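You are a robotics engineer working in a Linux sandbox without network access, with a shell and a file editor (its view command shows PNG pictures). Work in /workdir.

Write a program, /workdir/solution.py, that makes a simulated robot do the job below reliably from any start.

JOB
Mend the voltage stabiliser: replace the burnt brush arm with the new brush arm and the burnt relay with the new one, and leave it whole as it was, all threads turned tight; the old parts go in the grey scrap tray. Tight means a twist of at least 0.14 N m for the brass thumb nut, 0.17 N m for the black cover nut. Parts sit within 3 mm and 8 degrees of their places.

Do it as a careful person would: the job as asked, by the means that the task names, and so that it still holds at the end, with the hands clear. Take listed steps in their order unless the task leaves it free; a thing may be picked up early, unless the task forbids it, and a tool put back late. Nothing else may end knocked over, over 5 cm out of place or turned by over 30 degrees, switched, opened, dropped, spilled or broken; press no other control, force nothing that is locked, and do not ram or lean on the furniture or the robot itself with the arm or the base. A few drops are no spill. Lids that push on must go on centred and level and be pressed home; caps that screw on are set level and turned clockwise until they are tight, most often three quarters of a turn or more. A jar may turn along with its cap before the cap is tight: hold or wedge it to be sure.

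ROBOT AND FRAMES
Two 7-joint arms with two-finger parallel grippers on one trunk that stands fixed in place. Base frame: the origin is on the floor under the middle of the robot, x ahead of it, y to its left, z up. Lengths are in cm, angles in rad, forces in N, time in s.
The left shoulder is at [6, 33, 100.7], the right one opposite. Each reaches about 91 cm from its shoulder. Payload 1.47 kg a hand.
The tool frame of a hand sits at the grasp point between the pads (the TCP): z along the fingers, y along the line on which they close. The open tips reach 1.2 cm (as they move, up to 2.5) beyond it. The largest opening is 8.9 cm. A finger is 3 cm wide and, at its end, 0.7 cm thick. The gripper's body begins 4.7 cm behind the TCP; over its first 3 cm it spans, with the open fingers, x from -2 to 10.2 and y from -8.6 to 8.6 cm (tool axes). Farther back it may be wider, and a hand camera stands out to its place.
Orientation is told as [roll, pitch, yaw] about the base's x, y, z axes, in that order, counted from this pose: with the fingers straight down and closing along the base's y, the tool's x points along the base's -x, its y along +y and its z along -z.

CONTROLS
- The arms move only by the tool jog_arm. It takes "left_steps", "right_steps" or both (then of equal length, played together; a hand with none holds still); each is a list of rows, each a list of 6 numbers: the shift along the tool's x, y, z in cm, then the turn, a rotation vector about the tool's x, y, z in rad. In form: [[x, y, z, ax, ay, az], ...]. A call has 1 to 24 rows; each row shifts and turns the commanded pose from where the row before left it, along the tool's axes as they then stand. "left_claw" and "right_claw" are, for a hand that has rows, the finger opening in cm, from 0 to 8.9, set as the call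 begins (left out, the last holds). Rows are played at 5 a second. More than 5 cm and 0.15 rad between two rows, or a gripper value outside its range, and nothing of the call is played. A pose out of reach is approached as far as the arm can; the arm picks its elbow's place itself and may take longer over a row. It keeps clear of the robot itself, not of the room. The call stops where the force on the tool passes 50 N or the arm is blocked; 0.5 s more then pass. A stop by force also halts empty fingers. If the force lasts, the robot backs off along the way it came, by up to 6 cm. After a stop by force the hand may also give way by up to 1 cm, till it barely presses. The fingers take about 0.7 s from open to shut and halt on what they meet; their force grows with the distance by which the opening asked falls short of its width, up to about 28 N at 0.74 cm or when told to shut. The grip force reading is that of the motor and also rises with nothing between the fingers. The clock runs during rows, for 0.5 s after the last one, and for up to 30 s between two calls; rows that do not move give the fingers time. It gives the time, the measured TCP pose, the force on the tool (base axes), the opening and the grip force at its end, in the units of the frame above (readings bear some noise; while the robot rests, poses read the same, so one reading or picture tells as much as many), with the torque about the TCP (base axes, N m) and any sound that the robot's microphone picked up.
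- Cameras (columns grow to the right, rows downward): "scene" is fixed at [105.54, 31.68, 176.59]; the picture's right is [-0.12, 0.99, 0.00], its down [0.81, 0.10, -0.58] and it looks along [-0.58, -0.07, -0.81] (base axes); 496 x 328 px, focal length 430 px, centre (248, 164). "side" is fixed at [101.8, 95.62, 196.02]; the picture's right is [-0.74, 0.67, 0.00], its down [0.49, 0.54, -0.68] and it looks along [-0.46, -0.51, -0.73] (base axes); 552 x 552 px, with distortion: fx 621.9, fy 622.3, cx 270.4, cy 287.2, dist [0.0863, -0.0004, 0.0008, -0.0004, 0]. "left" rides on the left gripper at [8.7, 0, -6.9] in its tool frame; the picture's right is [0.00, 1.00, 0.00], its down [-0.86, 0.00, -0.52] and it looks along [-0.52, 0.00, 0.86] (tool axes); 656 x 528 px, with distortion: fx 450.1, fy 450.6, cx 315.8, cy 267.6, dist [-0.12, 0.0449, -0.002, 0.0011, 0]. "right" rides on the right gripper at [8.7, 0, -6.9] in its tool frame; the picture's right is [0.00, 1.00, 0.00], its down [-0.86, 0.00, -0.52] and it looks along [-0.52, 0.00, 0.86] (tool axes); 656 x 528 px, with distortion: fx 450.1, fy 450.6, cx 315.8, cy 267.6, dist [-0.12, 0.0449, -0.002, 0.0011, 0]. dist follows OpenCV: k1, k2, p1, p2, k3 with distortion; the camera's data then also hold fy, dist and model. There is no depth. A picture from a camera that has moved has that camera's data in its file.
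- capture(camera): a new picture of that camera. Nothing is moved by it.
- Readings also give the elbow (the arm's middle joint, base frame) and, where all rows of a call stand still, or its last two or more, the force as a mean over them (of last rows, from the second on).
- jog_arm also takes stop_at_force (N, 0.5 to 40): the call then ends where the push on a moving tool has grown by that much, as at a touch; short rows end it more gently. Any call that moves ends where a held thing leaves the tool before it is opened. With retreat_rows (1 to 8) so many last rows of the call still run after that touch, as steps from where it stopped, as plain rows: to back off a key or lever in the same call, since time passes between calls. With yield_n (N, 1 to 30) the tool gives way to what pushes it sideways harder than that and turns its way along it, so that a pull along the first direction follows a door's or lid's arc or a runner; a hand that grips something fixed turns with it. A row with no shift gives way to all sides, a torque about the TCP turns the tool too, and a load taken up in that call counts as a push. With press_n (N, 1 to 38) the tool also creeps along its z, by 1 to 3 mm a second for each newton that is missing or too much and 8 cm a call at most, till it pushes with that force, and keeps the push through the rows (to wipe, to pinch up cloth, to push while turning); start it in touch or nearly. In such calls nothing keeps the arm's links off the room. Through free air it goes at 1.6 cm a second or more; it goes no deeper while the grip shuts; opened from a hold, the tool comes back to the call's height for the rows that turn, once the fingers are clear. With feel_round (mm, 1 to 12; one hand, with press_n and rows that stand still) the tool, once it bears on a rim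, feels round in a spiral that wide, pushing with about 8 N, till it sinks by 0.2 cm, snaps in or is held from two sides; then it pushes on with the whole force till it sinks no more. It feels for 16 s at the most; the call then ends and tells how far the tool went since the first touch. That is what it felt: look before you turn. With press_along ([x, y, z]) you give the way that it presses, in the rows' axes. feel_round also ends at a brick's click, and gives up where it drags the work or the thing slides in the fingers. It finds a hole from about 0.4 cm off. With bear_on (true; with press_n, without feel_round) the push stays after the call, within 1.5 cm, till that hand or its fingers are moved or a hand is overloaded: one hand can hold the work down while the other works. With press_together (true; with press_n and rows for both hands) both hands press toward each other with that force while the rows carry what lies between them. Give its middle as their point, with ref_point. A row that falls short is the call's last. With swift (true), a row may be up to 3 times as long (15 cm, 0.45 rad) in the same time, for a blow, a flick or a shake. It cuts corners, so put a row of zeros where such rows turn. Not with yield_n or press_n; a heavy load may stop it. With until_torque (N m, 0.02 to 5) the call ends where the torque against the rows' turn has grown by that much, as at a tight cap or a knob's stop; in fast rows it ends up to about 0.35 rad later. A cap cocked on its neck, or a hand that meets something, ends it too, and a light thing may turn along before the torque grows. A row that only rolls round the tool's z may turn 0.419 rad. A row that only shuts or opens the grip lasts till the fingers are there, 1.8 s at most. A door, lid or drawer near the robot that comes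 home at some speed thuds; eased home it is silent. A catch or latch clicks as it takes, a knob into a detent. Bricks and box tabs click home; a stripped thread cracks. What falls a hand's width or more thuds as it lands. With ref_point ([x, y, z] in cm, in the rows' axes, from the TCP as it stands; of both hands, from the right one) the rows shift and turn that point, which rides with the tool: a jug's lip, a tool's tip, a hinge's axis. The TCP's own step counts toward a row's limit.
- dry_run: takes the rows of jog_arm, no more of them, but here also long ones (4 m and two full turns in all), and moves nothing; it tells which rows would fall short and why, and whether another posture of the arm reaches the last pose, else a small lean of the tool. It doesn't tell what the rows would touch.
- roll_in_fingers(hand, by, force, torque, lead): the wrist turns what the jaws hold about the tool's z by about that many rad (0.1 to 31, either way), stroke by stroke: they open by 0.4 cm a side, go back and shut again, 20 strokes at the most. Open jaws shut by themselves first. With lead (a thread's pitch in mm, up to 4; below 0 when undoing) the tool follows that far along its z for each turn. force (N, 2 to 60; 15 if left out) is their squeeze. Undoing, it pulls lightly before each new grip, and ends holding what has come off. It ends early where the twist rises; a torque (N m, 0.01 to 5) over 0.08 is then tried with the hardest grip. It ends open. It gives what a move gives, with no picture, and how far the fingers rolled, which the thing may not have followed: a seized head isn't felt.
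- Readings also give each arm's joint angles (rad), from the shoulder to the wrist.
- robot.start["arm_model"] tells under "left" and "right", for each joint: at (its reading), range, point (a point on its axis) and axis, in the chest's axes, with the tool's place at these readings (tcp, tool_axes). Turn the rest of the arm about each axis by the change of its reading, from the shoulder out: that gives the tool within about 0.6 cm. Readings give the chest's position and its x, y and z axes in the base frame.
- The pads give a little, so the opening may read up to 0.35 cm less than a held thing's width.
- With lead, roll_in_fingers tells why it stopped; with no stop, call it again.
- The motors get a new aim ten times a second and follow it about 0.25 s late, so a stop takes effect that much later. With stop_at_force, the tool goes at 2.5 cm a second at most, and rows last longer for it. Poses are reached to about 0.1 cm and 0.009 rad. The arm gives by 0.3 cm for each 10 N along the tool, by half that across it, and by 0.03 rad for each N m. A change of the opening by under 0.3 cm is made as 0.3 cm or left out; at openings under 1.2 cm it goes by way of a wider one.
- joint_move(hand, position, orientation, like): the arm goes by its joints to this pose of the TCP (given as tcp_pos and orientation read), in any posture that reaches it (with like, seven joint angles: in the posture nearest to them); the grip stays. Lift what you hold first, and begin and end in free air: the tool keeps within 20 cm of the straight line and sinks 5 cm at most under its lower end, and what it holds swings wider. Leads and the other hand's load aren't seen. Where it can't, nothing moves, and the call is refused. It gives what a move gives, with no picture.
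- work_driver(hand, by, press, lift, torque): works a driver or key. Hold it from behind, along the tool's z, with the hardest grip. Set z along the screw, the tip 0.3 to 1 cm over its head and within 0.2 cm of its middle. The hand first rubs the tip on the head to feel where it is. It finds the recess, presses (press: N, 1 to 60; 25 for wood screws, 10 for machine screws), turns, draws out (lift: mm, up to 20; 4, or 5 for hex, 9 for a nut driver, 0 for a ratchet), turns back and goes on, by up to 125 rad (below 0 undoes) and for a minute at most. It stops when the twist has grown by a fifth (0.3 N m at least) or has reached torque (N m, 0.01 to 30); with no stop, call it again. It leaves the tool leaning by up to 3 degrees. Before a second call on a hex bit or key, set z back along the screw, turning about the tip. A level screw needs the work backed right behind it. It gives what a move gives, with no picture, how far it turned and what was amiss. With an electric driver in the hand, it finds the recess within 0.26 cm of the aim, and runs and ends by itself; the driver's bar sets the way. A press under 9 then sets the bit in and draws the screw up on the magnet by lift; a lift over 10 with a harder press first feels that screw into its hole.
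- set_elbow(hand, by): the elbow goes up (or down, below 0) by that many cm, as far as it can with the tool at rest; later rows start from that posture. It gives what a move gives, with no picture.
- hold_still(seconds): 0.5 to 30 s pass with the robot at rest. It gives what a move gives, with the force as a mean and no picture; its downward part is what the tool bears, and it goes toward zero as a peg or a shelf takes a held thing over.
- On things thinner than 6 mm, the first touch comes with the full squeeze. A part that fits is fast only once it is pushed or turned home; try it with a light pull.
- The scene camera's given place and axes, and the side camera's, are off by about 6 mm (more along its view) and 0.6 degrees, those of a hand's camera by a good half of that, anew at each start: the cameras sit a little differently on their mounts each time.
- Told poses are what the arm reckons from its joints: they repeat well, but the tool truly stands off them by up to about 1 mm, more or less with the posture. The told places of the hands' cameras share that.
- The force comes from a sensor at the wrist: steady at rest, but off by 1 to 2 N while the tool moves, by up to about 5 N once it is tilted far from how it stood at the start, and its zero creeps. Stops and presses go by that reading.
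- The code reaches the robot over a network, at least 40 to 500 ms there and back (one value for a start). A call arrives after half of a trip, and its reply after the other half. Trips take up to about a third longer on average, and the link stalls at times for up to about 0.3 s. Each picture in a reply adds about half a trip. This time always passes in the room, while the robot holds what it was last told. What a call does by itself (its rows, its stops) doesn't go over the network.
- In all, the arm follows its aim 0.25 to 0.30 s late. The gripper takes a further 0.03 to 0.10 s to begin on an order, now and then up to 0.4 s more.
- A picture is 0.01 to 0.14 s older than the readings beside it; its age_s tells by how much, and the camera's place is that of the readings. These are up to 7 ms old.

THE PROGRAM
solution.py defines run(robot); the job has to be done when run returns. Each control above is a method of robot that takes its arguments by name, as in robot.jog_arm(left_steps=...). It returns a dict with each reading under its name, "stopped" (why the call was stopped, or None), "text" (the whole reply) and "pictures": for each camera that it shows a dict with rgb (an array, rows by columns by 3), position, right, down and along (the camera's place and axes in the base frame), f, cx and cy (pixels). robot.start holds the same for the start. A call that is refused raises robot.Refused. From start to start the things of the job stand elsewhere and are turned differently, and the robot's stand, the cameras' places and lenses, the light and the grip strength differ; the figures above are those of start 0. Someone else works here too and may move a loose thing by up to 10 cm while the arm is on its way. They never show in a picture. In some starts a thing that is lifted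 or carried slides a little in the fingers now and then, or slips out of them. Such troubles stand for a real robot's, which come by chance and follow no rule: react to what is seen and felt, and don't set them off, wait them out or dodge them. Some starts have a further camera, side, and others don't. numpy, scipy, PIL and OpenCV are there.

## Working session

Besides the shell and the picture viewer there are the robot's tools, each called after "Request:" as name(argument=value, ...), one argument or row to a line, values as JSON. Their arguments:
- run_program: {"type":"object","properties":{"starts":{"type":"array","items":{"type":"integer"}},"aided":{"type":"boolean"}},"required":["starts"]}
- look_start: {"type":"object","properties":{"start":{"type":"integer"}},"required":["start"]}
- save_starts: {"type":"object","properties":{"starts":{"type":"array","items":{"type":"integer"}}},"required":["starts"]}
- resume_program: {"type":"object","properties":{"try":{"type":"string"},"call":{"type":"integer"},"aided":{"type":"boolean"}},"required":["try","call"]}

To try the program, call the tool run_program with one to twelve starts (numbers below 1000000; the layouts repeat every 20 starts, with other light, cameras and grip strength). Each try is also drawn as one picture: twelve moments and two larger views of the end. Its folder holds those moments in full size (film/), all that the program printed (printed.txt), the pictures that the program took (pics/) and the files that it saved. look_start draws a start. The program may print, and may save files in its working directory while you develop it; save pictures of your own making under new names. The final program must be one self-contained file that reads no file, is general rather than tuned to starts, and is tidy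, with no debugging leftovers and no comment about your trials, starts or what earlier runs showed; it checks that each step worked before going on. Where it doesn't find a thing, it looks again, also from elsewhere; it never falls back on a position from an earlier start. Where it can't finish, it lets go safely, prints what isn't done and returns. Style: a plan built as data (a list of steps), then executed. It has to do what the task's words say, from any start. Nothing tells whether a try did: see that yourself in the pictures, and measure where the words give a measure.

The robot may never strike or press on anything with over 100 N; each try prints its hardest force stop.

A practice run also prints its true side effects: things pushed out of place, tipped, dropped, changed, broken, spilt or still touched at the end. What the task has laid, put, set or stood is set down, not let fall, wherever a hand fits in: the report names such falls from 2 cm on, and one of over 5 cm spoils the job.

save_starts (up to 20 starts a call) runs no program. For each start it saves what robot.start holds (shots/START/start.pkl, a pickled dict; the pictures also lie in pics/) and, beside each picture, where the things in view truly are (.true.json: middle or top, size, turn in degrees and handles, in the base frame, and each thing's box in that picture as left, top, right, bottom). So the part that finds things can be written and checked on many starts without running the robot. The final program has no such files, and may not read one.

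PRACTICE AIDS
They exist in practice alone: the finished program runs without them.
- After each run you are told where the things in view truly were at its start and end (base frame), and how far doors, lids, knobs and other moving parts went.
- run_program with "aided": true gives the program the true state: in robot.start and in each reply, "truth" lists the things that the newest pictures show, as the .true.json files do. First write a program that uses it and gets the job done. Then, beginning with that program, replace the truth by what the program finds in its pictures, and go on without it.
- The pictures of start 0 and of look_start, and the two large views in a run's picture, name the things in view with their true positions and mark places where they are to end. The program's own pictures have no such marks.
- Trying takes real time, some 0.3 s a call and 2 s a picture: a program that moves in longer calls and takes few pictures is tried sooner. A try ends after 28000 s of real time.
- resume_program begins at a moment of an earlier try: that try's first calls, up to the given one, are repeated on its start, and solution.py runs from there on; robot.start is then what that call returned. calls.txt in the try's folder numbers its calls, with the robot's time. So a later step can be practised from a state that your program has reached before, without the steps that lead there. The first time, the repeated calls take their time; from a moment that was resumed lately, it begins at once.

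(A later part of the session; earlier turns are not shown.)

```bash
cd /workdir; cat src/e_job.py
```

```text
# ---------------------------------------------------------------- the job

BENCH_GUESS = 76.0
CARRY = 18.0  # the height over the bench at which the tool passes above everything
GOOD = 0.5  # the grade from which a fit is believed
TIGHT = 0.27  # N m


class Job:
    """What is known of the bench, and the steps that work on it."""

    def __init__(self, robot):
        self.robot = robot
        self.left, self.right = Hand(robot, "left"), Hand(robot, "right")
        self.bench = BENCH_GUESS
        self.at = {}  # where each thing was last seen
        self.home = {}  # where the things that get pulled closer have to return to
        self.seats = dict(SEATS)
        self.held, self.grasp = None, None  # the part in the left hand, and its pose in the tool's frame
        self.grid = np.stack(np.meshgrid(np.arange(15.0, 95), np.arange(-60.0, 110), indexing="ij"), -1)
        self.bare = None  # the cells of the grid where the bench is bare

    # ---- finding things

    def sight(self, name, view, span=0.0, free=(0, 1, 5)):
        """Fits a thing in a view, at or within a span of where it was last seen."""
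        shape, last = SHAPES[name], self.at[name]
        pose, grade = match(view, shape, around(last, 0.25), free)
        if grade < 0.7 and span:
            twins = [p for other, p in self.at.items() if other not in (name, self.held) and SHAPES[other] is shape]
            elsewhere, rival = spot(view, shape, last, span, free, twins)
            if rival > grade + 0.1:
                pose, grade = elsewhere, rival
        if grade < GOOD:
            return False
        turn = wrap(pose.yaw - last.yaw, shape.period) if shape.period else 0
        self.at[name] = pose.turned(last.yaw + turn - pose.yaw)
        return True

    def look(self):
        """A picture of the left camera, with the part in the hand left out."""
        view = self.left.view()
        return view.hide(view.tool @ self.grasp @ SHAPES[self.held].corners) if self.held else view

    def find(self, name, pose, claw=None):
        """Looks for a thing from above a pose, and then from elsewhere."""
        self.travel(pose, claw)
        if self.sight(name, self.look(), 12):
            return
        for twist in (0.0, 2.1, -2.1):
            self.travel(self.left.down_at(self.at[name].p, twist), None if self.held else 8.9, CARRY + 9)
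            if self.sight(name, self.look(), 16):
                self.travel(pose.shifted(self.at[name].p - pose.p), claw)
                self.sight(name, self.look(), 2)
                return
        raise Trouble(f"the {name} is not to be seen")

    def seat(self, name):
        bearer, place = self.seats[name]
        return self.at[bearer] @ place

    def survey(self):
        """Finds the stabiliser, the trays, the new parts and the bare bench."""
        height = BENCH_GUESS + 30
        self.right.swing(pointing_down(44, -20, height, -0.3))
        views = [self.right.view()]
        self.right.cross(self.right_rest())
        self.left.swing(pointing_down(44, 58, height, -0.3))
        views.append(self.left.view())
        for y in (30, 6):
            self.left.cross(pointing_down(48, y, height, 0.9 if y > 20 else 0.4))
            views.append(self.left.view())
        views.append(room_view(self.robot.capture(camera="scene")["pictures"]["scene"]))
        for name in ("cover", "spares tray", "scrap tray"):
            self.discover(name, views, upright(55, 10, BENCH_GUESS), 55)
        self.map_bench(views)

    def discover(self, name, views, seed, span):
        shape = SHAPES[name]
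        pose, grade = max((spot(view, shape, seed, span, (0, 1, 2, 5)) for view in views), key=lambda m: m[1])
        if grade < GOOD:
            raise Trouble(f"the {name} is not to be seen")
        self.at[name] = pose.at_height(seed.p[2])

    def map_bench(self, views):
        cells = np.dstack([self.grid, np.full(self.grid.shape[:2], self.bench)])
        wood, votes = 0.0, 0.0
        for view in views:
            pixels = view.project(cells)
            seen = view.sees(pixels) & ((cells - view.camera.p) @ view.camera.R[:, 2] > 5)
            wood = wood + seen * view.sample(cv2.GaussianBlur(view.cue("wood"), (0, 0), 2), pixels)
            votes = votes + seen
        self.bare = cv2.medianBlur((wood > 0.4 * np.maximum(votes, 1)).astype(np.uint8), 5) > 0

    def right_rest(self):
        return pointing_down(28, -52, self.bench + 30, 1.2)

    def calibrate(self):
        """Feels for the height of the cover, and corrects the left camera's mount by views of it."""
        hand, cover = self.left, self.at["cover"]
        self.travel(hand.down_at(cover.p), 8.9, CARRY + 5)
        if not self.sight("cover", self.look(), 12, (0, 1, 2, 5)):
            raise Trouble("the cover is not to be seen")
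        cover = self.at["cover"]
        probe = min((cover @ pointing_down(-s * 2.5, s * 3.6, COVER_TOP + tip_reach(0)) for s in (1, -1)), key=hand.overreach)
        probe = min(probe, probe.turned(np.pi), key=lambda p: abs(hand.twist_at(p)))
        self.travel(probe, 0)
        hand.move(probe.raised(2))
        if not hand.feel(probe.raised(-2), 3, 0.2):
            raise Trouble("the cover is not to be felt")
        touched = hand.pose
        hand.move(touched.raised(0.6))
        free = hand.weigh()
        hand.feel(touched.raised(-0.4), 3, 0.06)
        self.bench = hand.pose.p[2] - tip_reach(0) - COVER_TOP
        for name, pose in self.at.items():
            self.at[name] = pose.at_height(self.bench)
        along, views = rot_z(hand.linkage.bearing(cover.p)), []
        for shift, twist, height in (((0, 0), -2.3, -2), ((0, 0), -0.8, 5), ((0, 0), 0.8, -2), ((0, 0), 2.3, 5),
                                     ((-6, 6), 1.2, 0), ((-6, -6), -1.2, 0)):
            self.travel(hand.down_at(cover.p + along @ [*shift, 0], twist), 8.9, CARRY + height)
            views.append(hand.view())
        nuts = [piece for s in (1, -1) for piece in (circle(7 * s, 4 * s, 10.6, 1.17, "-red", -1), circle(7 * s, 4 * s, 10.6, 0.27, count=12))]
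        edges = Samples(*SHAPES["cover"].edges.pieces, *nuts)
        pose, share, _ = fit(views, edges, self.at["cover"], reaches=(24, 16, 10, 6, 4, 3, 2), calibrate=True)
        if share < 0.6 or length(hand.mount[:3]) > 1.5:
            hand.mount[:] = 0
            raise Trouble("the camera's views of the cover do not agree")
        self.at["cover"] = pose

    def find_spares(self):
        """Finds the new parts in their tray."""
        hand = self.left
        self.find("spares tray", hand.down_at(self.at["spares tray"].p), 8.9)
        tray, views = self.at["spares tray"], []
        for twist in (0.6, -2.0):
            self.travel(hand.down_at(tray.p, twist))
            views.append(self.look())
        self.discover("new arm", views, tray.raised(1.4), 7)
        self.discover("new relay", views, tray.raised(1.7), 7)
        if np.cos(self.at["new relay"].yaw - self.at["new arm"].yaw) < 0:
            self.at["new relay"] = self.at["new relay"].turned(np.pi)

    # ---- moving the left hand

    def travel(self, pose, claw=None, height=CARRY):
        """Rises clear of everything, and goes to above a pose."""
        hand = self.left
        if self.held == "cover":
            height = CARRY + 5.5
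        clear = self.bench + min(height, CARRY + 5.5 * (self.held == "cover"))
        if hand.pose.p[2] < clear - 0.5:
            hand.move(hand.within_reach(hand.pose.at_height(clear)), pace=2.0)
        goal = hand.within_reach(pose.at_height(self.bench + height))
        if length(goal.p - hand.pose.p) > 0.3 or length(rotvec(goal.R.T @ hand.pose.R)) > 0.02:
            hand.cross(goal, claw)
        elif claw is not None and abs(claw - hand.opening) > 0.3:
            hand.claw(claw)

    def grip_for(self, name, twist=0.0):
        """The tool's pose in a part's frame that leaves the wrist the most room."""
        hand, grip, part = self.left, GRIPS[name].pose, self.at[name]
        if SHAPES[name].period == 0:
            return part.inverse() @ hand.down_at(part @ grip.p, twist)
        if name == "burnt relay":
            return grip
        places = [part] + [self.seat(name)] * (self.seats[name][0] in self.at)
        return min(grip, grip.turned(np.pi), key=lambda g: max(abs(hand.twist_at(place @ g)) for place in places))

    def reach_for(self, name, twist=0.0):
        """Brings the open fingers down around a part."""
        hand, opening = self.left, GRIPS[name].opening
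        self.find(name, self.at[name] @ self.grip_for(name, twist), 6.0)
        grip = self.grip_for(name, twist)
        hand.cross((self.at[name] @ grip).raised(2.8), opening)
        if not self.sight(name, self.look()) or hand.pose.away(self.at[name] @ grip) > 1:
            raise Trouble(f"the {name} is no longer where it was")
        goal = self.at[name] @ grip
        if hand.feel(goal, 6, 0.5):
            raise Trouble(f"the fingers met something on their way to the {name}")
        hand.settle(goal)

    def close_on(self, name):
        hand = self.left
        hand.claw(0)
        if abs(hand.opening - GRIPS[name].width) > 0.3:
            hand.claw(GRIPS[name].opening)
            raise Trouble(f"the fingers did not close on the {name}")

    def take(self, name):
        """Grips a part, unless it is in the hand already."""
        if self.held == name:
            return
        self.reach_for(name)
        self.close_on(name)
        view = self.left.view()
        self.sight(name, view)
        self.held, self.grasp = name, view.tool.inverse() @ self.at[name]

    def in_hand(self, view):
        """Measures how the part sits in the fingers."""
        shape = SHAPES[self.held]
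        free = range(6) if self.held == "cover" else (0, 1, 2, 4)
        start = view.tool @ self.grasp
        pose, grade = match(view, shape, [start], free, 0.3, 0.3, view.tool.R)
        if grade >= GOOD:
            return view.tool.inverse() @ pose
        return None

    def let_go(self):
        hand, name = self.left, self.held
        self.at[name] = hand.pose @ self.grasp
        hand.claw(GRIPS[name].opening)
        self.held = None

    def lower(self, goal):
        """Sets the part in the hand down on what lies under it, near a pose of the tool."""
        hand = self.left
        hand.move(goal.raised(2.5), pace=2.0)
        if not hand.feel(goal.raised(0.5), 5, 0.4) and not hand.feel(goal.raised(-1.5)):
            raise Trouble(f"the {self.held} found nothing to rest on")

    # ---- the steps

    def free_spot(self, radius, height):
        """The bare place nearest to the stabiliser's left side that has room all round."""
        bare = self.bare.astype(np.uint8)
        for name, pose in self.at.items():
            if name != self.held:
                corners = (pose @ SHAPES[name].corners)[:, :2] - self.grid[0, 0]
                cv2.fillConvexPoly(bare, cv2.convexHull(corners[:, ::-1].round().astype(np.int32)), 0)
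        room = cv2.distanceTransform(np.pad(bare, 1), cv2.DIST_L2, 5)[1:-1, 1:-1]
        box = self.at.get("chassis", self.at["cover"])
        spots_ = [np.r_[p, self.bench] for p in self.grid[room >= radius]]
        spots_ = [p for p in spots_ if length((p - box.p)[:2]) > 19 and length(p[:2] - self.left.linkage.shoulder[:2]) > 34
                  and self.left.overreach(pointing_down(*p).raised(height)) < -3]
        if not spots_:
            raise Trouble("there is no free place on the bench")
        return min(spots_, key=lambda p: length(p - box.p - [0, 15, 0]))

    def unscrew(self, name):
        """Turns a nut off its stud, and keeps hold of it."""
        hand, (bearer, _) = self.left, self.seats[name]
        if name not in self.at:
            self.at[name] = self.seat(name)
        self.reach_for(name, STROKE)
        for _ in range(14):
            hand.roll(STROKE - hand.twist, then=[STILL] * 2)
            rest = hand.force[2]
            self.close_on(name)
            hand.roll(-STROKE - hand.twist, PITCH, then=[[0, 0, -0.2, 0, 0, 0]] + [STILL] * 3)
            if hand.force[2] - rest > -1.8:
                hand.jog([[0, 0, -0.3, 0, 0, 0]] + [STILL] * 3)
                if hand.force[2] - rest > -2.5:
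                    self.held, self.grasp = name, (hand.pose.inverse() @ hand.pose.nudged([0, 0, GRIPS[name].pose.p[2], np.pi, 0, 0]))
                    return
                hand.jog([[0, 0, 0.3, 0, 0, 0]])
            hand.jog([[0, 0, 0.2, 0, 0, 0]])
            hand.claw(GRIPS[name].opening)
        raise Trouble(f"the {name} does not come off")

    def park(self, name):
        """Sets a part down on a free place of the bench."""
        hand = self.left
        if name == "cover" and "chassis" not in self.at:
            self.at["chassis"] = self.at["cover"]
        self.take(name)
        shape = SHAPES[name]
        place = self.free_spot(13 if name == "cover" else 6, CARRY + 5.5)
        if name == "cover":
            goal = Pose(place, self.at[name].R).raised(-shape.corners[0, 2]) @ self.grasp.inverse()
            hand.move(hand.pose.raised(10.8), pace=0.8)
        else:
            goal = hand.down_at(place + [0, 0, self.grasp.p[2]])
        self.travel(goal)
        self.lower(goal)
        self.let_go()
        self.at[name] = upright(*self.at[name].p[:2], self.bench - shape.corners[0, 2], self.at[name].yaw)

    def inspect(self):
        """Finds which way round the open chassis stands, and where its parts sit."""
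        hand, chassis = self.left, self.at["chassis"]
        self.travel(hand.down_at(chassis.p), 8.9, CARRY + 3)
        view = self.look()
        pose, grade = match(view, SHAPES["chassis"], around(chassis, 0.25) + around(chassis.turned(np.pi), 0.25))
        if grade < GOOD:
            raise Trouble("the open chassis is not to be seen")
        self.at["chassis"] = pose
        if np.cos(pose.yaw - chassis.yaw) < 0:
            self.seats["cover"] = ("chassis", upright(0, 0, 0, np.pi))
        for name in ("brass nut", "burnt arm", "burnt relay"):
            self.at[name] = self.seat(name)
            self.sight(name, view)

    def scrap(self, name):
        """Lays a burnt part in the scrap tray."""
        hand = self.left
        self.take(name)
        hand.move(hand.pose.raised(2.5), pace=0.5)

        def over_tray():
            bearing = hand.linkage.bearing(self.at["scrap tray"].p)
            place = self.at["scrap tray"].p + rot_z(bearing) @ [0, 2.2 if name == "burnt arm" else -1.6, 0.4]
            for tilt in np.radians([0, 15, 25, 35, 45, 55, 62]):
                R = leaning(bearing, tilt) @ rot_z(np.pi)
                part = np.r_[self.grasp @ SHAPES[name].corners, block((-1.5, 1.5), (0,), (2.55,))] @ R.T
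                goal = Pose(place - [*part[:8, :2].mean(0), part[:, 2].min()], R)
                if hand.overreach(goal.raised(6)) < 0:
                    return goal
            raise Trouble("the scrap tray is out of reach")

        self.find("scrap tray", over_tray())
        goal = over_tray()
        hand.move(goal.raised(6))
        self.lower(goal)
        self.let_go()
        hand.move(hand.pose.raised(6))

    def present(self, name, gap):
        """Brings a part to a gap above its seat; gives the tool's pose with the part seated."""
        hand, (bearer, _) = self.left, self.seats[name]
        self.take(name)
        hand.move(hand.pose.raised(1.5), pace=0.5)
        if SHAPES[name].period == 0:
            self.find(bearer, hand.down_at(self.seat(name).p, -STROKE))
            goal = hand.down_at(self.seat(name).p, -STROKE)
            goal = goal.shifted(-(goal.R @ self.grasp.p))
        else:
            self.find(bearer, self.seat(name) @ self.grasp.inverse())
            goal = self.seat(name) @ self.grasp.inverse()
        hand.move(goal.raised(gap + 1.0), pace=2.0)
        view = hand.view()
        now = self.in_hand(view)
        before = self.seat(name).p
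        self.sight(bearer, view.hide(view.tool @ self.grasp @ SHAPES[name].corners))
        goal = goal.shifted(self.seat(name).p - before)
        hand.move(goal.raised(gap), pace=0.5)
        hand.settle(goal.raised(gap))
        return goal

    def screw_on(self, name):
        hand = self.left
        goal = self.present(name, 1.6)
        hand.feel(goal, 3, 0.1)
        print(name, "touch at", hand.pose.p - goal.p, hand.weigh())
        hand.view()
        for k in range(12):
            height = hand.pose.p[2] - goal.p[2]
            if k == 0:
                stopped = hand.roll(STROKE - hand.twist, PITCH, press_n=4)
                hand.jog([[0, 0, -0.3, 0, 0, 0]] + [STILL] * 3)
                print("   pull", hand.force, hand.pose.p[2] - goal.p[2])
                hand.jog([[0, 0, 0.2, 0, 0, 0]] + [STILL] * 3)
            elif k < 5:
                stopped = hand.roll(STROKE - hand.twist, PITCH, until_torque=0.1)
            else:
                stopped = hand.roll(STROKE - hand.twist, PITCH, 0.22, until_torque=0.08)
            print("  ", k, round(hand.pose.p[2] - goal.p[2], 2), hand.force, hand.torque, round(hand.twist, 2), stopped)
            if stopped:
                break
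            hand.claw(GRIPS[name].opening)
            hand.roll(-STROKE - hand.twist)
            self.close_on(name)
        for k in range(8):
            hand.jog([STILL] * 2)
            print("   tq", round(hand.twist, 3), hand.torque, hand.force)
            if abs(hand.torque[2]) > TIGHT:
                break
            hand.roll(0.06)
        self.let_go()
        self.at[name] = self.seat(name)

    def fit_arm(self):
        hand, name = self.left, "new arm"
        goal = self.present(name, 2.6)
        hand.view()
        hand.feel(goal.raised(-0.3), 3, 0.1)
        print("arm touch at", hand.pose.p - goal.p, hand.weigh(), hand.force)
        hand.view()
        self.let_go()
        self.at[name] = self.seat(name)

    def hold_chassis(self):
        """Rests the right hand's finger tips on the front wall, beside the relay."""
        hand, chassis, poses = self.right, self.at["chassis"], []
        for bearing, worth in ((-50, 1.0), (-130, 1.0), (-35, 0.5), (-22, 0.3)):
            for tilt in np.radians([60, 68, 52]):
                R = leaning(chassis.yaw + np.radians(bearing) + np.pi, tilt, np.pi / 2 * (1 if bearing > -90 else -1))
                lowest = min((R @ [0, y, tip_reach(0)] for y in (-0.6, 0.6)), key=lambda p: p[2])
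                pose = Pose(chassis @ [6.9, -5.85, WALL_TOP] - lowest, R)
                ease = min(hand.linkage.ease(pose), hand.linkage.ease(pose.raised(9)))
                poses.append((worth * min(ease, 0.6), pose))
        ease, pose = max(poses, key=lambda p: p[0])
        self.travel(self.left.down_at(self.at["brass nut"].p))
        hand.claw(0)
        hand.swing(pose.raised(9))
        hand.move(pose.raised(1.2), pace=2.0)
        hand.settle(pose.raised(1.2), 0.08)
        rest = hand.weigh()
        if not hand.feel(pose.raised(-1), 4):
            raise Trouble("the right hand missed the chassis")
        print("hold touch", hand.pose.p - pose.p, hand.weigh() - rest)
        for _ in range(4):
            missing = 16 - (hand.weigh() - rest)
            print("   hold", hand.force, hand.pose.p - pose.p)
            if missing < 3:
                break
            hand.jog([np.r_[hand.pose.R.T @ [0, 0, -0.015 * missing], 0, 0, 0]])

    def pull_relay(self):
        hand, name = self.left, "burnt relay"
        self.reach_for(name)
        rest = hand.weigh()
        self.close_on(name)
        view = hand.view()
        self.held, self.grasp = name, view.tool.inverse() @ self.at[name]
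        z = hand.pose.p[2]
        for k in range(14):
            hand.jog([[0, 0, -0.1, 0, 0, 0]] * 2 + [STILL] * 2)
            print("   pull", round(hand.pose.p[2] - z, 2), hand.force[2] - rest, self.right.weigh() if k % 3 == 2 else "")
            if k > 5 and hand.force[2] - rest > -2:
                break
        hand.view()

    def release_chassis(self):
        hand = self.right
        self.travel(self.left.pose)
        hand.move(hand.pose.raised(9), pace=1.5)
        hand.swing(self.right_rest())

    def fit_relay(self):
        hand, name = self.left, "new relay"
        goal = self.present(name, 1.3)
        hand.view()
        rest = hand.weigh()
        hand.feel(goal.raised(-0.3), 3, 0.1)
        for k in range(12):
            print("   relay", hand.pose.p - goal.p, hand.weigh() - rest)
            if hand.force[2] - rest > 36:
                break
            hand.jog([[0, 0, 0.15, 0, 0, 0]])
        hand.view()
        self.let_go()
        self.at[name] = self.seat(name)
        hand.move(hand.pose.raised(3))
        self.sight(name, self.look(), 0, (0, 1, 2, 5))

    def fit_cover(self):
        hand, name = self.left, "cover"
        self.find("chassis", hand.down_at(self.at["chassis"].p), 8.9)
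        self.take(name)
        goal = self.seat(name) @ self.grasp.inverse()
        self.travel(goal)
        now = self.in_hand(hand.view())
        hand.move(goal.raised(8.5), pace=1.0)
        hand.settle(goal.raised(8.5))
        hand.feel(goal.raised(2), 5, 0.25)
        print("cover", hand.pose.p - goal.p, hand.weigh(), hand.force)
        hand.feel(goal.raised(-0.5), 5, 0.12)
        print("cover", hand.pose.p - goal.p, hand.weigh(), hand.force)
        self.let_go()
        self.travel(hand.pose, 8.9)
        self.sight(name, self.look())

    def withdraw(self):
        self.travel(self.left.down_at(self.left.linkage.shoulder + [35, 15, 0]), 8.9, CARRY + 10)


PLAN = [
    ("survey",),
    ("calibrate",),
    ("find_spares",),
    ("unscrew", "first cover nut"), ("park", "first cover nut"),
    ("unscrew", "second cover nut"), ("park", "second cover nut"),
    ("park", "cover"),
    ("inspect",),
    ("unscrew", "brass nut"), ("park", "brass nut"),
    ("scrap", "burnt arm"),
    ("fit_arm",),
    ("screw_on", "brass nut"),
    ("hold_chassis",), ("pull_relay",), ("release_chassis",),
    ("scrap", "burnt relay"),
    ("fit_relay",),
    ("fit_cover",),
    ("screw_on", "first cover nut"),
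    ("screw_on", "second cover nut"),
    ("withdraw",),
]


def run(robot):
    job = Job(robot)
    for step, *names in PLAN:
        try:
            getattr(job, step)(*names)
        except (Trouble, robot.Refused) as trouble:
            print("Not done:", step, *names, trouble)
            return
```

```bash
cd /workdir; cat dev/build.py dev/spy.py dev/off.py dev/x0.py dev/x1.py
```

```text
import sys,glob,base64,argparse
a=argparse.ArgumentParser(); a.add_argument('--final',action='store_true'); a.add_argument('--ck'); a.add_argument('--first',type=int); a.add_argument('--last',type=int); a.add_argument('--extra'); a.add_argument('-v',action='store_true')
a=a.parse_args()
s=''.join(open(f).read() for f in sorted(glob.glob('/workdir/src/?_*.py')))
if not a.final:
    ck=''
    if a.ck:
        run,i=a.ck.split(':'); f=glob.glob(f'/workdir/runs/{run}*/ck{int(i):02d}_*.pkl')[0]; ck=base64.b64encode(open(f,'rb').read()).decode(); print(f)
    s+=f'\nCHECKPOINT={ck!r}\nFIRST={a.first}\nLAST={a.last}\nVERBOSE={a.v}\n'+open('/workdir/dev/spy.py').read()
    if a.extra: s+=open(a.extra).read()
compile(s,'solution.py','exec')
open('/workdir/solution.py','w').write(s)


# ================= development wrapper
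import pickle as _pk, base64 as _b64, sys as _sys, types as _types, time as _time, traceback as _tb
np.set_printoptions(precision=2, suppress=True, linewidth=200)
_mod = _types.ModuleType("solmod"); _sys.modules["solmod"] = _mod
for _c in (Pose, Linkage, Hand, Job, Samples):
    _c.__module__ = "solmod"; _c.__qualname__ = _c.__name__; setattr(_mod, _c.__name__, _c)
_L = open("log.txt", "w", buffering=1)
_S = dict(n=0, t=0, truth={}, job=None, views=[])
def _sp(p): return "None" if p is None else f"({p.p[0]:.2f},{p.p[1]:.2f},{p.p[2]:.2f} y{np.degrees(p.yaw):.1f} t{np.degrees(p.tilt):.1f})"
def _log(*a): print(*a, file=_L)
class _Spy:
    def __init__(s, robot): s.r = robot; s.start = robot.start; s.Refused = robot.Refused
    def __getattr__(s, name):
        f = getattr(s.r, name)
        def call(**kw):
            try: rep = f(**kw)
            except s.r.Refused as e:
                _log(f"  #{_S['n']} {name} REFUSED {e}"); raise
            _S["n"] += 1; _S["t"] = rep.get("time", _S["t"])
            h = kw.get("hand") or ("right" if "right_steps" in kw else "left")
            a = {k.replace(h + "_", ""): (f"{len(v)}:{np.round(np.sum(v, 0), 2).tolist()}".replace(" ", "").replace("0.0,", "0,").replace("-0,", "0,") if k.endswith("steps") else v) for k, v in kw.items() if k not in ("like", "orientation", "position", "hand")}
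            out = ""
            if h + "_tcp_pos" in rep:
                g = lambda k: str(rep.get(h + "_" + k)).replace(" ", "")
                out = f"{h[0]} p{g('tcp_pos')} F{g('mean force') if h + '_mean force' in rep else g('contact_force')} Tz{rep[h + '_wrist_torque'][2]} w{g('width')} q3,7={rep[h + '_joint angles'][2]},{rep[h + '_joint angles'][6]}"
            extra = " | ".join(l for l in rep.get("text", "").split("\n") if l and not l.startswith(("left_", "right_", "chest", "time", "left joints", "right joints"))) if name != "capture" else ""
            _log(f"  #{_S['n']} t{_S['t']} {name} {' '.join(f'{k}={v}' for k, v in a.items())} -> {out} {'STOP' if rep.get('stopped') else ''} {extra[:260]}")
            if name == "capture":
                pic = rep["pictures"][kw["camera"]]; job = _S["job"]
                hand = getattr(job, kw["camera"], None)
                _S["views"].append(dict(n=_S["n"], cam=kw["camera"], pic={k: v for k, v in pic.items() if k != "rgb"}, opening=hand and hand.opening, gain=hand and hand.gain, mount=hand and hand.mount.copy(),
                    lens=hand and (hand.lens.p, hand.lens.R), at={k: (p.p, p.R) for k, p in job.at.items()}, held=job.held, grasp=job.grasp and (job.grasp.p, job.grasp.R), truth=rep.get("truth")))
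                for t in rep.get("truth") or []:
                    if "centre" in t and t["name"].split()[-1] in ("nut", "arm", "relay", "cover", "stabiliser", "tray"):
                        key = t["name"]; val = (*t["centre"], t["yaw"], t["tilt"]); old = _S["truth"].setdefault(key, [])
                        if val not in old[-3:]: old.append(val); _log("       TRUE", key, *val)
            return rep
        return call
_match = match
def match(view, shape, starts, *a, **k):
    pose, grade = _match(view, shape, starts, *a, **k)
    name = [n for n, s in SHAPES.items() if s is shape]
    _log(f"     match {name[0] if name else '?'} n{len(starts)} {_sp(starts[0]) if starts else ''} -> {_sp(pose)} g{grade:.2f}")
    return pose, grade
_print = print
def print(*a, **k):
    if k: return _print(*a, **k)
    _print("PRINT", *a, file=_L)
    if VERBOSE: _print(*a)
def _hook(job, index, step):
    _S["job"] = job
    _log(f"STEP {index} {step} call {_S['n']} t{_S['t']} bench {job.bench:.2f} mount {np.round(job.left.mount, 4).tolist()}")
    r = job.robot
    job.robot = job.left.robot = job.right.robot = None
    open(f"ck{index:02d}_{_S['n']}.pkl", "wb").write(_pk.dumps((index, _S["n"], job)))
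    job.robot = job.left.robot = job.right.robot = r
    _pk.dump(_S["views"], open("views.pkl", "wb"))
def run(robot):
    spy = _Spy(robot); first = 0; step, names = 'extra', ''
    if CHECKPOINT:
        first, _S["n"], job = _pk.loads(_b64.b64decode(CHECKPOINT))
        job.robot = job.left.robot = job.right.robot = spy
        first = FIRST if FIRST is not None else first
    else:
        job = Job(spy)
    try:
        _S['job'] = job
        if 'before' in globals(): before(job)
        for index, (step, *names) in list(enumerate(PLAN))[first:LAST]:
            _hook(job, index, (step, *names))
            getattr(job, step)(*names)
        _hook(job, len(PLAN) if LAST is None else LAST, "end")
        if "extra" in globals(): extra(job)
    except Exception as e:
        _log(_tb.format_exc()); _print("FAILED", step, names, repr(e)[:200])
    _pk.dump(_S["views"], open("views.pkl", "wb"))
    spy.hold_still(seconds=0.5)
    _print("calls", _S["n"], "time", _S["t"])
import pickle,time,glob,sys,json
for f in ('a_head.py','b_vision.py','c_things.py','d_hand.py'): exec(open('/workdir/src/'+f).read())
from PIL import Image,ImageDraw
np.set_printoptions(precision=3,suppress=True,linewidth=160)
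def load(run): return pickle.load(open(f'/workdir/runs/{run}/shots.pkl','rb'))
import types
def gain_of(d,cam):
    j=json.load(open(f'{d}/pics/000_{cam}.json')); rgb=np.array(Image.open(f'{d}/pics/000_{cam}.png').convert('RGB'))
    v=View({**j,'rgb':rgb}); cam_in_tool=Pose([8.7,0,-6.9],np.array([[0,1,0],[-.857,0,-.516],[-.516,0,.857]]).T); tool=v.told@cam_in_tool.inverse()
    return finger_gain(v.hide_fingers(tool,8.89))
def mkview(s,mount=None,run='007_start0'):
    h=s['cam']; st=s['state']
    if h not in('left','right'): return room_view(s['pic'])
    v=View(s['pic'],mount,gain_of('/workdir/runs/'+run,h))
    return v.hide_fingers(Pose(st[h+'_tcp_pos'],Rotation.from_euler('xyz',st[h+'_orientation']).as_matrix()@DOWN),st[h+'_width'])
def tru(shots,name):
    for s in shots:
        for t in s['truth'] or []:
            if t['name']==name: return t
def draw(view,items,scale=1,crop=None,mask=True):
    im=np.clip(view.rgb,0,255).astype(np.uint8).copy()
    if mask: im[view.clear==0]=im[view.clear==0]//2+np.array([0,0,60],np.uint8)
    x0,y0=0,0
    if crop is not None:
        if np.isscalar(crop):
            o,p=items[0]; c=view.project(p@o.points.mean(0)); x0,y0=int(np.clip(c[0]-crop/2,0,max(0,im.shape[1]-crop))),int(np.clip(c[1]-crop/2,0,max(0,im.shape[0]-crop))); crop=(x0,y0,x0+crop,y0+crop)
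        x0,y0=crop[:2]; im=im[crop[1]:crop[3],crop[0]:crop[2]]
    im=cv2.resize(im,None,fx=scale,fy=scale,interpolation=cv2.INTER_CUBIC if scale>=1 else cv2.INTER_AREA)
    for o,p in items:
        if p is None: continue
        px=view.project(p@o.points)[o.shown(view,p)]
        for x,y in (px-[x0,y0]+0.5)*scale-0.5: cv2.circle(im,(int(round(x)),int(round(y))),1 if scale>1.5 else 0,(0,255,255),-1)
    return im
def sheet(ims,cols,name='/workdir/pics/m.png',labels=None):
    h=max(i.shape[0] for i in ims);w=max(i.shape[1] for i in ims)
    W=Image.new('RGB',(w*cols,h*((len(ims)+cols-1)//cols)))
    for k,i in enumerate(ims):
        im=Image.fromarray(i)
        if labels: ImageDraw.Draw(im).text((3,3),str(labels[k]),fill=(255,255,0))
        W.paste(im,(k%cols*w,k//cols*h))
    W.save(name)
def sp(p): return 'None' if p is None else f"({p.p[0]:.2f},{p.p[1]:.2f},{p.p[2]:.2f} y{np.degrees(p.yaw):.1f} t{np.degrees(p.tilt):.1f})"
def views(run):
    """[(meta, View)] of a logged run"""
    d=glob.glob(f'/workdir/runs/{run}')[0]; M=pickle.load(open(d+'/views.pkl','rb')); out=[]
    J=[(f,json.load(open(f))) for f in sorted(glob.glob(d+'/pics/*.json'),key=lambda f:int(f.split('/')[-1].split('_')[0])) if 'true' not in f and '/000_' not in f]
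    k=0; G={}
    for m in M:
        while not (J[k][0].endswith(m['cam']+'.json') and np.allclose(J[k][1]['position'],m['pic']['position'],atol=0.006)): k+=1
        rgb=np.array(Image.open(J[k][0][:-4]+'png').convert('RGB')); k+=1
        if m['lens']:
            v=View({**m['pic'],'rgb':rgb},m['mount'],(m['gain'] if 'gain' in m else gain_of(d,m['cam']))); v.hide_fingers(v.told@Pose(*m['lens']).inverse(),m['opening'])
        else: v=room_view({**m['pic'],'rgb':rgb})
        m['at']={k_:Pose(*p) for k_,p in m['at'].items()}; m['grasp']=m['grasp'] and Pose(*m['grasp'])
        v.m=m; out.append(v)
    return out
def parts(view,marks,pose):
    px=view.project(pose@marks.points); c=view.sees(px)&marks.shown(view,pose); v=view.materials(marks.cue,px)
    return {k:(round(float(v[(marks.cue==k)&c].mean()),2) if ((marks.cue==k)&c).any() else None,int(((marks.cue==k)&c).sum())) for k in sorted(set(marks.cue))}
def chroma(c):
    t=c.sum()+40; return f"[{t-40:3.0f} w{(c[0]-c[1])/t:+.3f} y{(c[1]-c[2])/t:+.3f}]"

def fitgeom(views,make,g,pose,free=(0,1,5),reaches=(6,4,3,2,2),calibrate=False,fixed=()):
    from scipy.optimize import least_squares
    keys=[k for k in g if k not in fixed]; free=list(free); g=dict(g)
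    for reach in reaches:
        o=make(**g); tr=[trace(v,o,pose,reach) for v in views]; n=len(o.points)
        def un(x):
            gg={**g,**{k:g[k]+d for k,d in zip(keys,x)}}
            st=np.zeros(6); st[free]=x[len(keys):len(keys)+len(free)]
            return gg,pose.nudged(st)
        def res(x):
            gg,p=un(x); pts=make(**gg).points
            if len(pts)!=n: pts=o.points
            return np.concatenate([w*np.sum(nn*(v.project(p@pts[i],v.told.nudged(v.mount+(x[-6:] if calibrate else 0)))-f),1) for v,(i,f,nn,w) in zip(views,tr)]+[x*0.5])
        r=least_squares(res,np.zeros(len(keys)+len(free)+6*calibrate),loss='cauchy',f_scale=max(.4,reach/6),diff_step=None)
        g,pose=un(r.x)
        if calibrate: views[0].mount+=r.x[-6:]
    return {k:round(float(v),3) for k,v in g.items()},pose,np.median(np.abs(r.fun))
NAMES={'voltage stabiliser':'chassis','new brush arm':'new arm','red steel cover':'cover','new relay':'new relay','brass thumb nut':'brass nut','black cover nut':'first cover nut','burnt brush arm':'burnt arm','burnt relay':'burnt relay','green spares tray':'spares tray','grey scrap tray':'scrap tray'}
def truths(v):
    out=[]
    for t in v.m['truth'] or []:
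        if t['name'] in NAMES and 'centre' in t and t['tilt']<3:
            n=NAMES[t['name']]; c=SHAPES[n].corners.mean(0); R=rot_z(np.radians(t['yaw']))
            out.append((n,Pose(np.array(t['centre'])-R@c,R)))
    return out
def hidden(v):
    if v.m['held']: v.hide(v.tool@v.m['grasp']@SHAPES[v.m['held']].corners)
    return v

def true_pose(job,name):
    job.left.view()
    T=[t for t in _S["views"][-1]["truth"] if t["name"]==name]
    return [(*t['centre'],t['yaw'],t['tilt']) for t in T]
def said(r): return ' | '.join(l for l in r['text'].split('\n') if l and not l.startswith(("left_","right_","chest","time","left joints","right joints"))).replace('the left tool went since the first touch','').replace('; the commanded pose is now the measured one','').replace('stopped in row 2 (left hand):','')[:200]
def spiral(job,width,press,n=2,**k):
    h=job.left; t=_S['t']
    r=job.robot.jog_arm(left_steps=[STILL]*n,press_n=press,feel_round=width,**k); h.read(r)
    return round(_S['t']-t,1),said(r)

def true_pose(job,name):
    job.left.view()
    T=[t for t in _S["views"][-1]["truth"] if t["name"]==name]
    return [(*t['centre'],t['yaw'],t['tilt']) for t in T]
def said(r): return ' | '.join(l for l in r['text'].split('\n') if l and not l.startswith(("left_","right_","chest","time","left joints","right joints"))).replace('the left tool went since the first touch','').replace('; the commanded pose is now the measured one','').replace('stopped in row 2 (left hand):','')[:200]
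def spiral(job,width,press,n=2,**k):
    h=job.left; t=_S['t']
    r=job.robot.jog_arm(left_steps=[STILL]*n,press_n=press,feel_round=width,**k); h.read(r)
    return round(_S['t']-t,1),said(r)
def _fit_arm(job):
    h=job.left
    GRIPS["new arm"]=Grip(pointing_down(0.6,0,2.72),1.6,2.7)
    goal=job.present("new arm",2.8)
    h.feel(goal.raised(-0.3),3,0.1)
    if h.pose.p[2]-goal.p[2]>1: print(spiral(job,4,8))
    print('arm',h.pose.p-goal.p,true_pose(job,"new brush arm"))
    job.let_go(); job.at["new arm"]=job.seat("new arm")
def _screw_on(job,name):
    h=job.left
    goal=job.present(name,1.8)
    h.feel(goal,3,0.1); print(name,'touch',h.pose.p-goal.p)
    if h.pose.p[2]-goal.p[2]>0.8: print(spiral(job,4,8),h.pose.p-goal.p)
    h.roll(STROKE-h.twist,PITCH); h.jog([[0,0,-0.25,0,0,0]]+[STILL]*3); print('  pull',h.force,h.pose.p-goal.p); h.jog([[0,0,0.25,0,0,0]])
    for k in range(12):
        h.claw(GRIPS[name].opening)
        if k==0: h.move(h.pose.shifted((goal.p-h.pose.p)*[1,1,0]+[0,0,goal.p[2]-h.pose.p[2]+0.3]))
        if name=="second cover nut":
            h.roll(-h.twist); t=_S['t']
            r=job.robot.roll_in_fingers(hand="left",by=31,force=28,torque=0.25,lead=1); h.read(r); print('  rif',_S['t']-t,said(r),h.pose.p-goal.p)
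            if k>=1: h.claw(0); break
            continue
        h.roll(-STROKE-h.twist); job.close_on(name)
        stopped=h.roll(STROKE-h.twist,PITCH,0.415 if k<3 or name!="brass nut" else 0.2,until_torque=0.08)
        print("  ",k,round(h.pose.p[2]-goal.p[2],2),h.force,h.torque[2],round(h.twist,2),bool(stopped))
        if stopped: break
    out=[]
    for k in range(14):
        h.jog([STILL]*2); out.append((round(h.twist,2),float(h.torque[2])))
        if abs(h.torque[2])>0.3: break
        h.roll(0.06)
    print('  tq',str(out).replace('np.float64',''))
    job.let_go(); job.at[name]=job.seat(name); print(true_pose(job,"brass thumb nut" if name[0]=='b' else "black cover nut"))
def _hold(job):
    hand, chassis, poses = job.right, job.at["chassis"], []
    for bearing, worth in ((-50, 1.0), (-130, 1.0), (-35, 0.5), (-22, 0.3)):
        for tilt in np.radians([60, 68, 52]):
            R = leaning(chassis.yaw + np.radians(bearing) + np.pi, tilt, np.pi / 2 * (1 if bearing > -90 else -1))
            lowest = min((R @ [0, y, tip_reach(0)] for y in (-0.6, 0.6)), key=lambda p: p[2])
            pose = Pose(chassis @ [6.9, -5.85, WALL_TOP] - lowest, R)
            poses.append((worth * min(hand.linkage.ease(pose), hand.linkage.ease(pose.raised(9)), 0.6), pose))
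    ease, pose = max(poses, key=lambda p: p[0])
    job.travel(job.left.down_at(job.at["brass nut"].p)); hand.claw(0); hand.swing(pose.raised(9)); hand.move(pose.raised(1.2), pace=2.0); hand.settle(pose.raised(1.2), 0.08)
    rest=hand.weigh(); hand.feel(pose.raised(-1),4)
    r=job.robot.jog_arm(right_steps=[STILL]*10,press_n=22,press_along=(hand.pose.R.T@[0,0,-1]).tolist(),bear_on=True); hand.read(r); print('hold',rest,hand.force,hand.pose.p-pose.p,said(r))
def _pull(job):
    h,name=job.left,"burnt relay"
    job.find("chassis",job.seat(name)@RELAY_GRIP.pose,3.8); job.at[name]=job.seat(name); goal=job.at[name]@RELAY_GRIP.pose
    h.move(goal.raised(2.8)); h.view(); print(h.feel(goal,6,0.5)); rest=h.weigh(); job.close_on(name)
    job.held,job.grasp=name,h.pose.inverse()@job.at[name]; z=h.pose.p[2]; out=[]
    for k in range(14):
        r=job.robot.jog_arm(left_steps=[[0,0,-0.1,0,0,0]]*2+[STILL]*2); h.read(r); out.append(f"{h.pose.p[2]-z:.2f} {h.force[2]-rest:.1f} R{r['right_contact_force'][2]:.0f}")
        if k>5 and h.force[2]-rest>-2: break
    print('pull',out,true_pose(job,"burnt relay"),true_pose(job,"voltage stabiliser"))
def _fit_relay(job):
    h,name=job.left,"new relay"
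    goal=job.present(name,1.6); rest=h.weigh()
    for dx,dy,dyaw in ((0,0,np.pi),(0.25,0,0),(0,0.25,0),(0,0,0.1),(0,0,0)):
        g=Pose(goal.p+[dx,dy,0],rot_z(dyaw)@goal.R)
        h.cross(g.raised(1.5)); h.feel(g.raised(-0.3),3,0.1); p=h.pose.p-goal.p
        s=spiral(job,4,8) if dx or dy else ''
        print('relay',dx,dy,round(dyaw,2),p,h.pose.p-goal.p,s,true_pose(job,"new relay"))
        if dyaw==np.pi: h.jog([STILL]*8,press_n=20); print('  pressed',h.pose.p-goal.p,h.force)
        if dx or dy or dyaw: h.jog([[0,0,-0.2,0,0,0]]*8,stop_at_force=12); print('  out',h.pose.p-goal.p,h.force)
    out=[]
    for k in range(14):
        out.append(f"{h.pose.p[2]-goal.p[2]:.2f} {h.weigh()-rest:.1f}")
        if h.force[2]-rest>36: break
        r=job.robot.jog_arm(left_steps=[[0,0,0.15,0,0,0]]); h.read(r); out.append(said(r))
    print(out,true_pose(job,"new relay")); job.let_go(); job.at[name]=job.seat(name)
Job.fit_arm,Job.screw_on,Job.hold_chassis,Job.pull_relay,Job.fit_relay=_fit_arm,_screw_on,_hold,_pull,_fit_relay
```

```bash
cd /workdir; ls runs/019_start3 runs/019_start3/film | head -40; tail -25 runs/019_start3/log.txt | cut -c1-260; tail -12 runs/019_start3/calls.txt | cut -c1-200
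```

```text
runs/019_start3:
calls.txt
ck12_254.pkl
ck13_283.pkl
ck14_352.pkl
ck15_361.pkl
ck16_378.pkl
film
film.png
log.txt
pics
printed.txt
solution.py
views.pkl

runs/019_start3/film:
00_502s.png
01_528s.png
02_528s.png
03_557s.png
04_587s.png
05_587s.png
06_620s.png
07_620s.png
08_652s.png
09_688s.png
10_688s.png
11_715s.png
  #372 t702.7 jog_arm steps=4:[0,0,-0.2,0,0,0.0] -> l p[49.31,26.12,82.83] F[8.33,1.91,-15.75] Tz0.01 w2.81 q3,7=-0.037,-0.079  
  #373 t704.2 jog_arm steps=4:[0,0,-0.2,0,0,0.0] -> l p[49.3,26.14,82.9] F[9.43,1.63,-18.43] Tz-0.01 w2.81 q3,7=-0.037,-0.079  
  #374 t705.7 jog_arm steps=4:[0,0,-0.2,0,0,0.0] -> l p[49.3,26.15,82.91] F[10.61,0.11,-21.63] Tz-0.02 w2.81 q3,7=-0.037,-0.082  
  #375 t707.2 jog_arm steps=4:[0,0,-0.2,0,0,0.0] -> l p[49.39,26.01,84.11] F[9.15,1.46,-18.15] Tz0.0 w2.81 q3,7=-0.037,-0.079  heard: pop
  #376 t708.7 jog_arm steps=4:[0,0,-0.2,0,0,0.0] -> l p[49.32,26.01,84.35] F[0.61,0.21,-0.64] Tz0.01 w2.81 q3,7=-0.037,-0.08  
  #377 t708.7 capture camera=left ->   
       TRUE brass thumb nut 52.3 33.1 83.7 174.0 0
       TRUE burnt relay 49.3 26.0 82.1 -104.0 0
  #378 t708.7 capture camera=left ->   
PRINT pull ['0.00 -2.6 R22', '0.00 -6.7 R22', '0.00 -11.0 R22', '0.00 -15.3 R22', '0.07 -18.0 R22', '0.08 -21.2 R22', '1.28 -17.7 R21', '1.52 -0.2 R22'] [(49.3, 26.0, 82.1, -104.0, 0)] [(51.3, 30.6, 81.1, -104.0, 0)]
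STEP 16 ('release_chassis',) call 378 t708.7 bench 75.89 mount [-0.0949, -0.0124, -0.7329, -0.004, -0.0011, -0.0035]
  #379 t711.3 jog_arm steps=6:[0.02,0,-9.54,0,0,0.0] -> l p[49.31,26.04,93.94] F[0.5,0.1,-1.0] Tz0.01 w2.81 q3,7=-0.033,-0.075  
  #380 t713.6 jog_arm steps=8:[0.04,7.91,-4.29,0,0,0.0] -> r p[42.51,24.53,93.94] F[0.9,-1.7,2.1] Tz0.23 w0.0 q3,7=0.047,0.48  
Traceback (most recent call last):
  File "solution.py", line 1303, in run
    getattr(job, step)(*names)
    ~~~~~~~~~~~~~~~~~~^^^^^^^^
  File "solution.py", line 1155, in release_chassis
    hand.move(hand.pose.raised(9), pace=1.5)
    ~~~~~~~~~^^^^^^^^^^^^^^^^^^^^^^^^^^^^^^^
  File "solution.py", line 683, in move
    raise Trouble(f"the {self.side} hand did not get through ({stopped or 'out of reach'})")
<run_path>.Trouble: the right hand did not get through (out of reach)

  #381 t714.8 hold_still seconds=0.5 -> l p[49.34,26.06,93.89] F[0.53,0.19,-0.86] Tz0.01 w2.81 q3,7=-0.033,-0.075  
370 699.6 s jog_arm
371 701.2 s jog_arm
372 702.7 s jog_arm
373 704.2 s jog_arm
374 705.7 s jog_arm
375 707.2 s jog_arm
376 708.7 s jog_arm
377 708.9 s capture
378 709.1 s capture
379 711.3 s jog_arm
380 713.6 s jog_arm
381 714.8 s hold_still
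```

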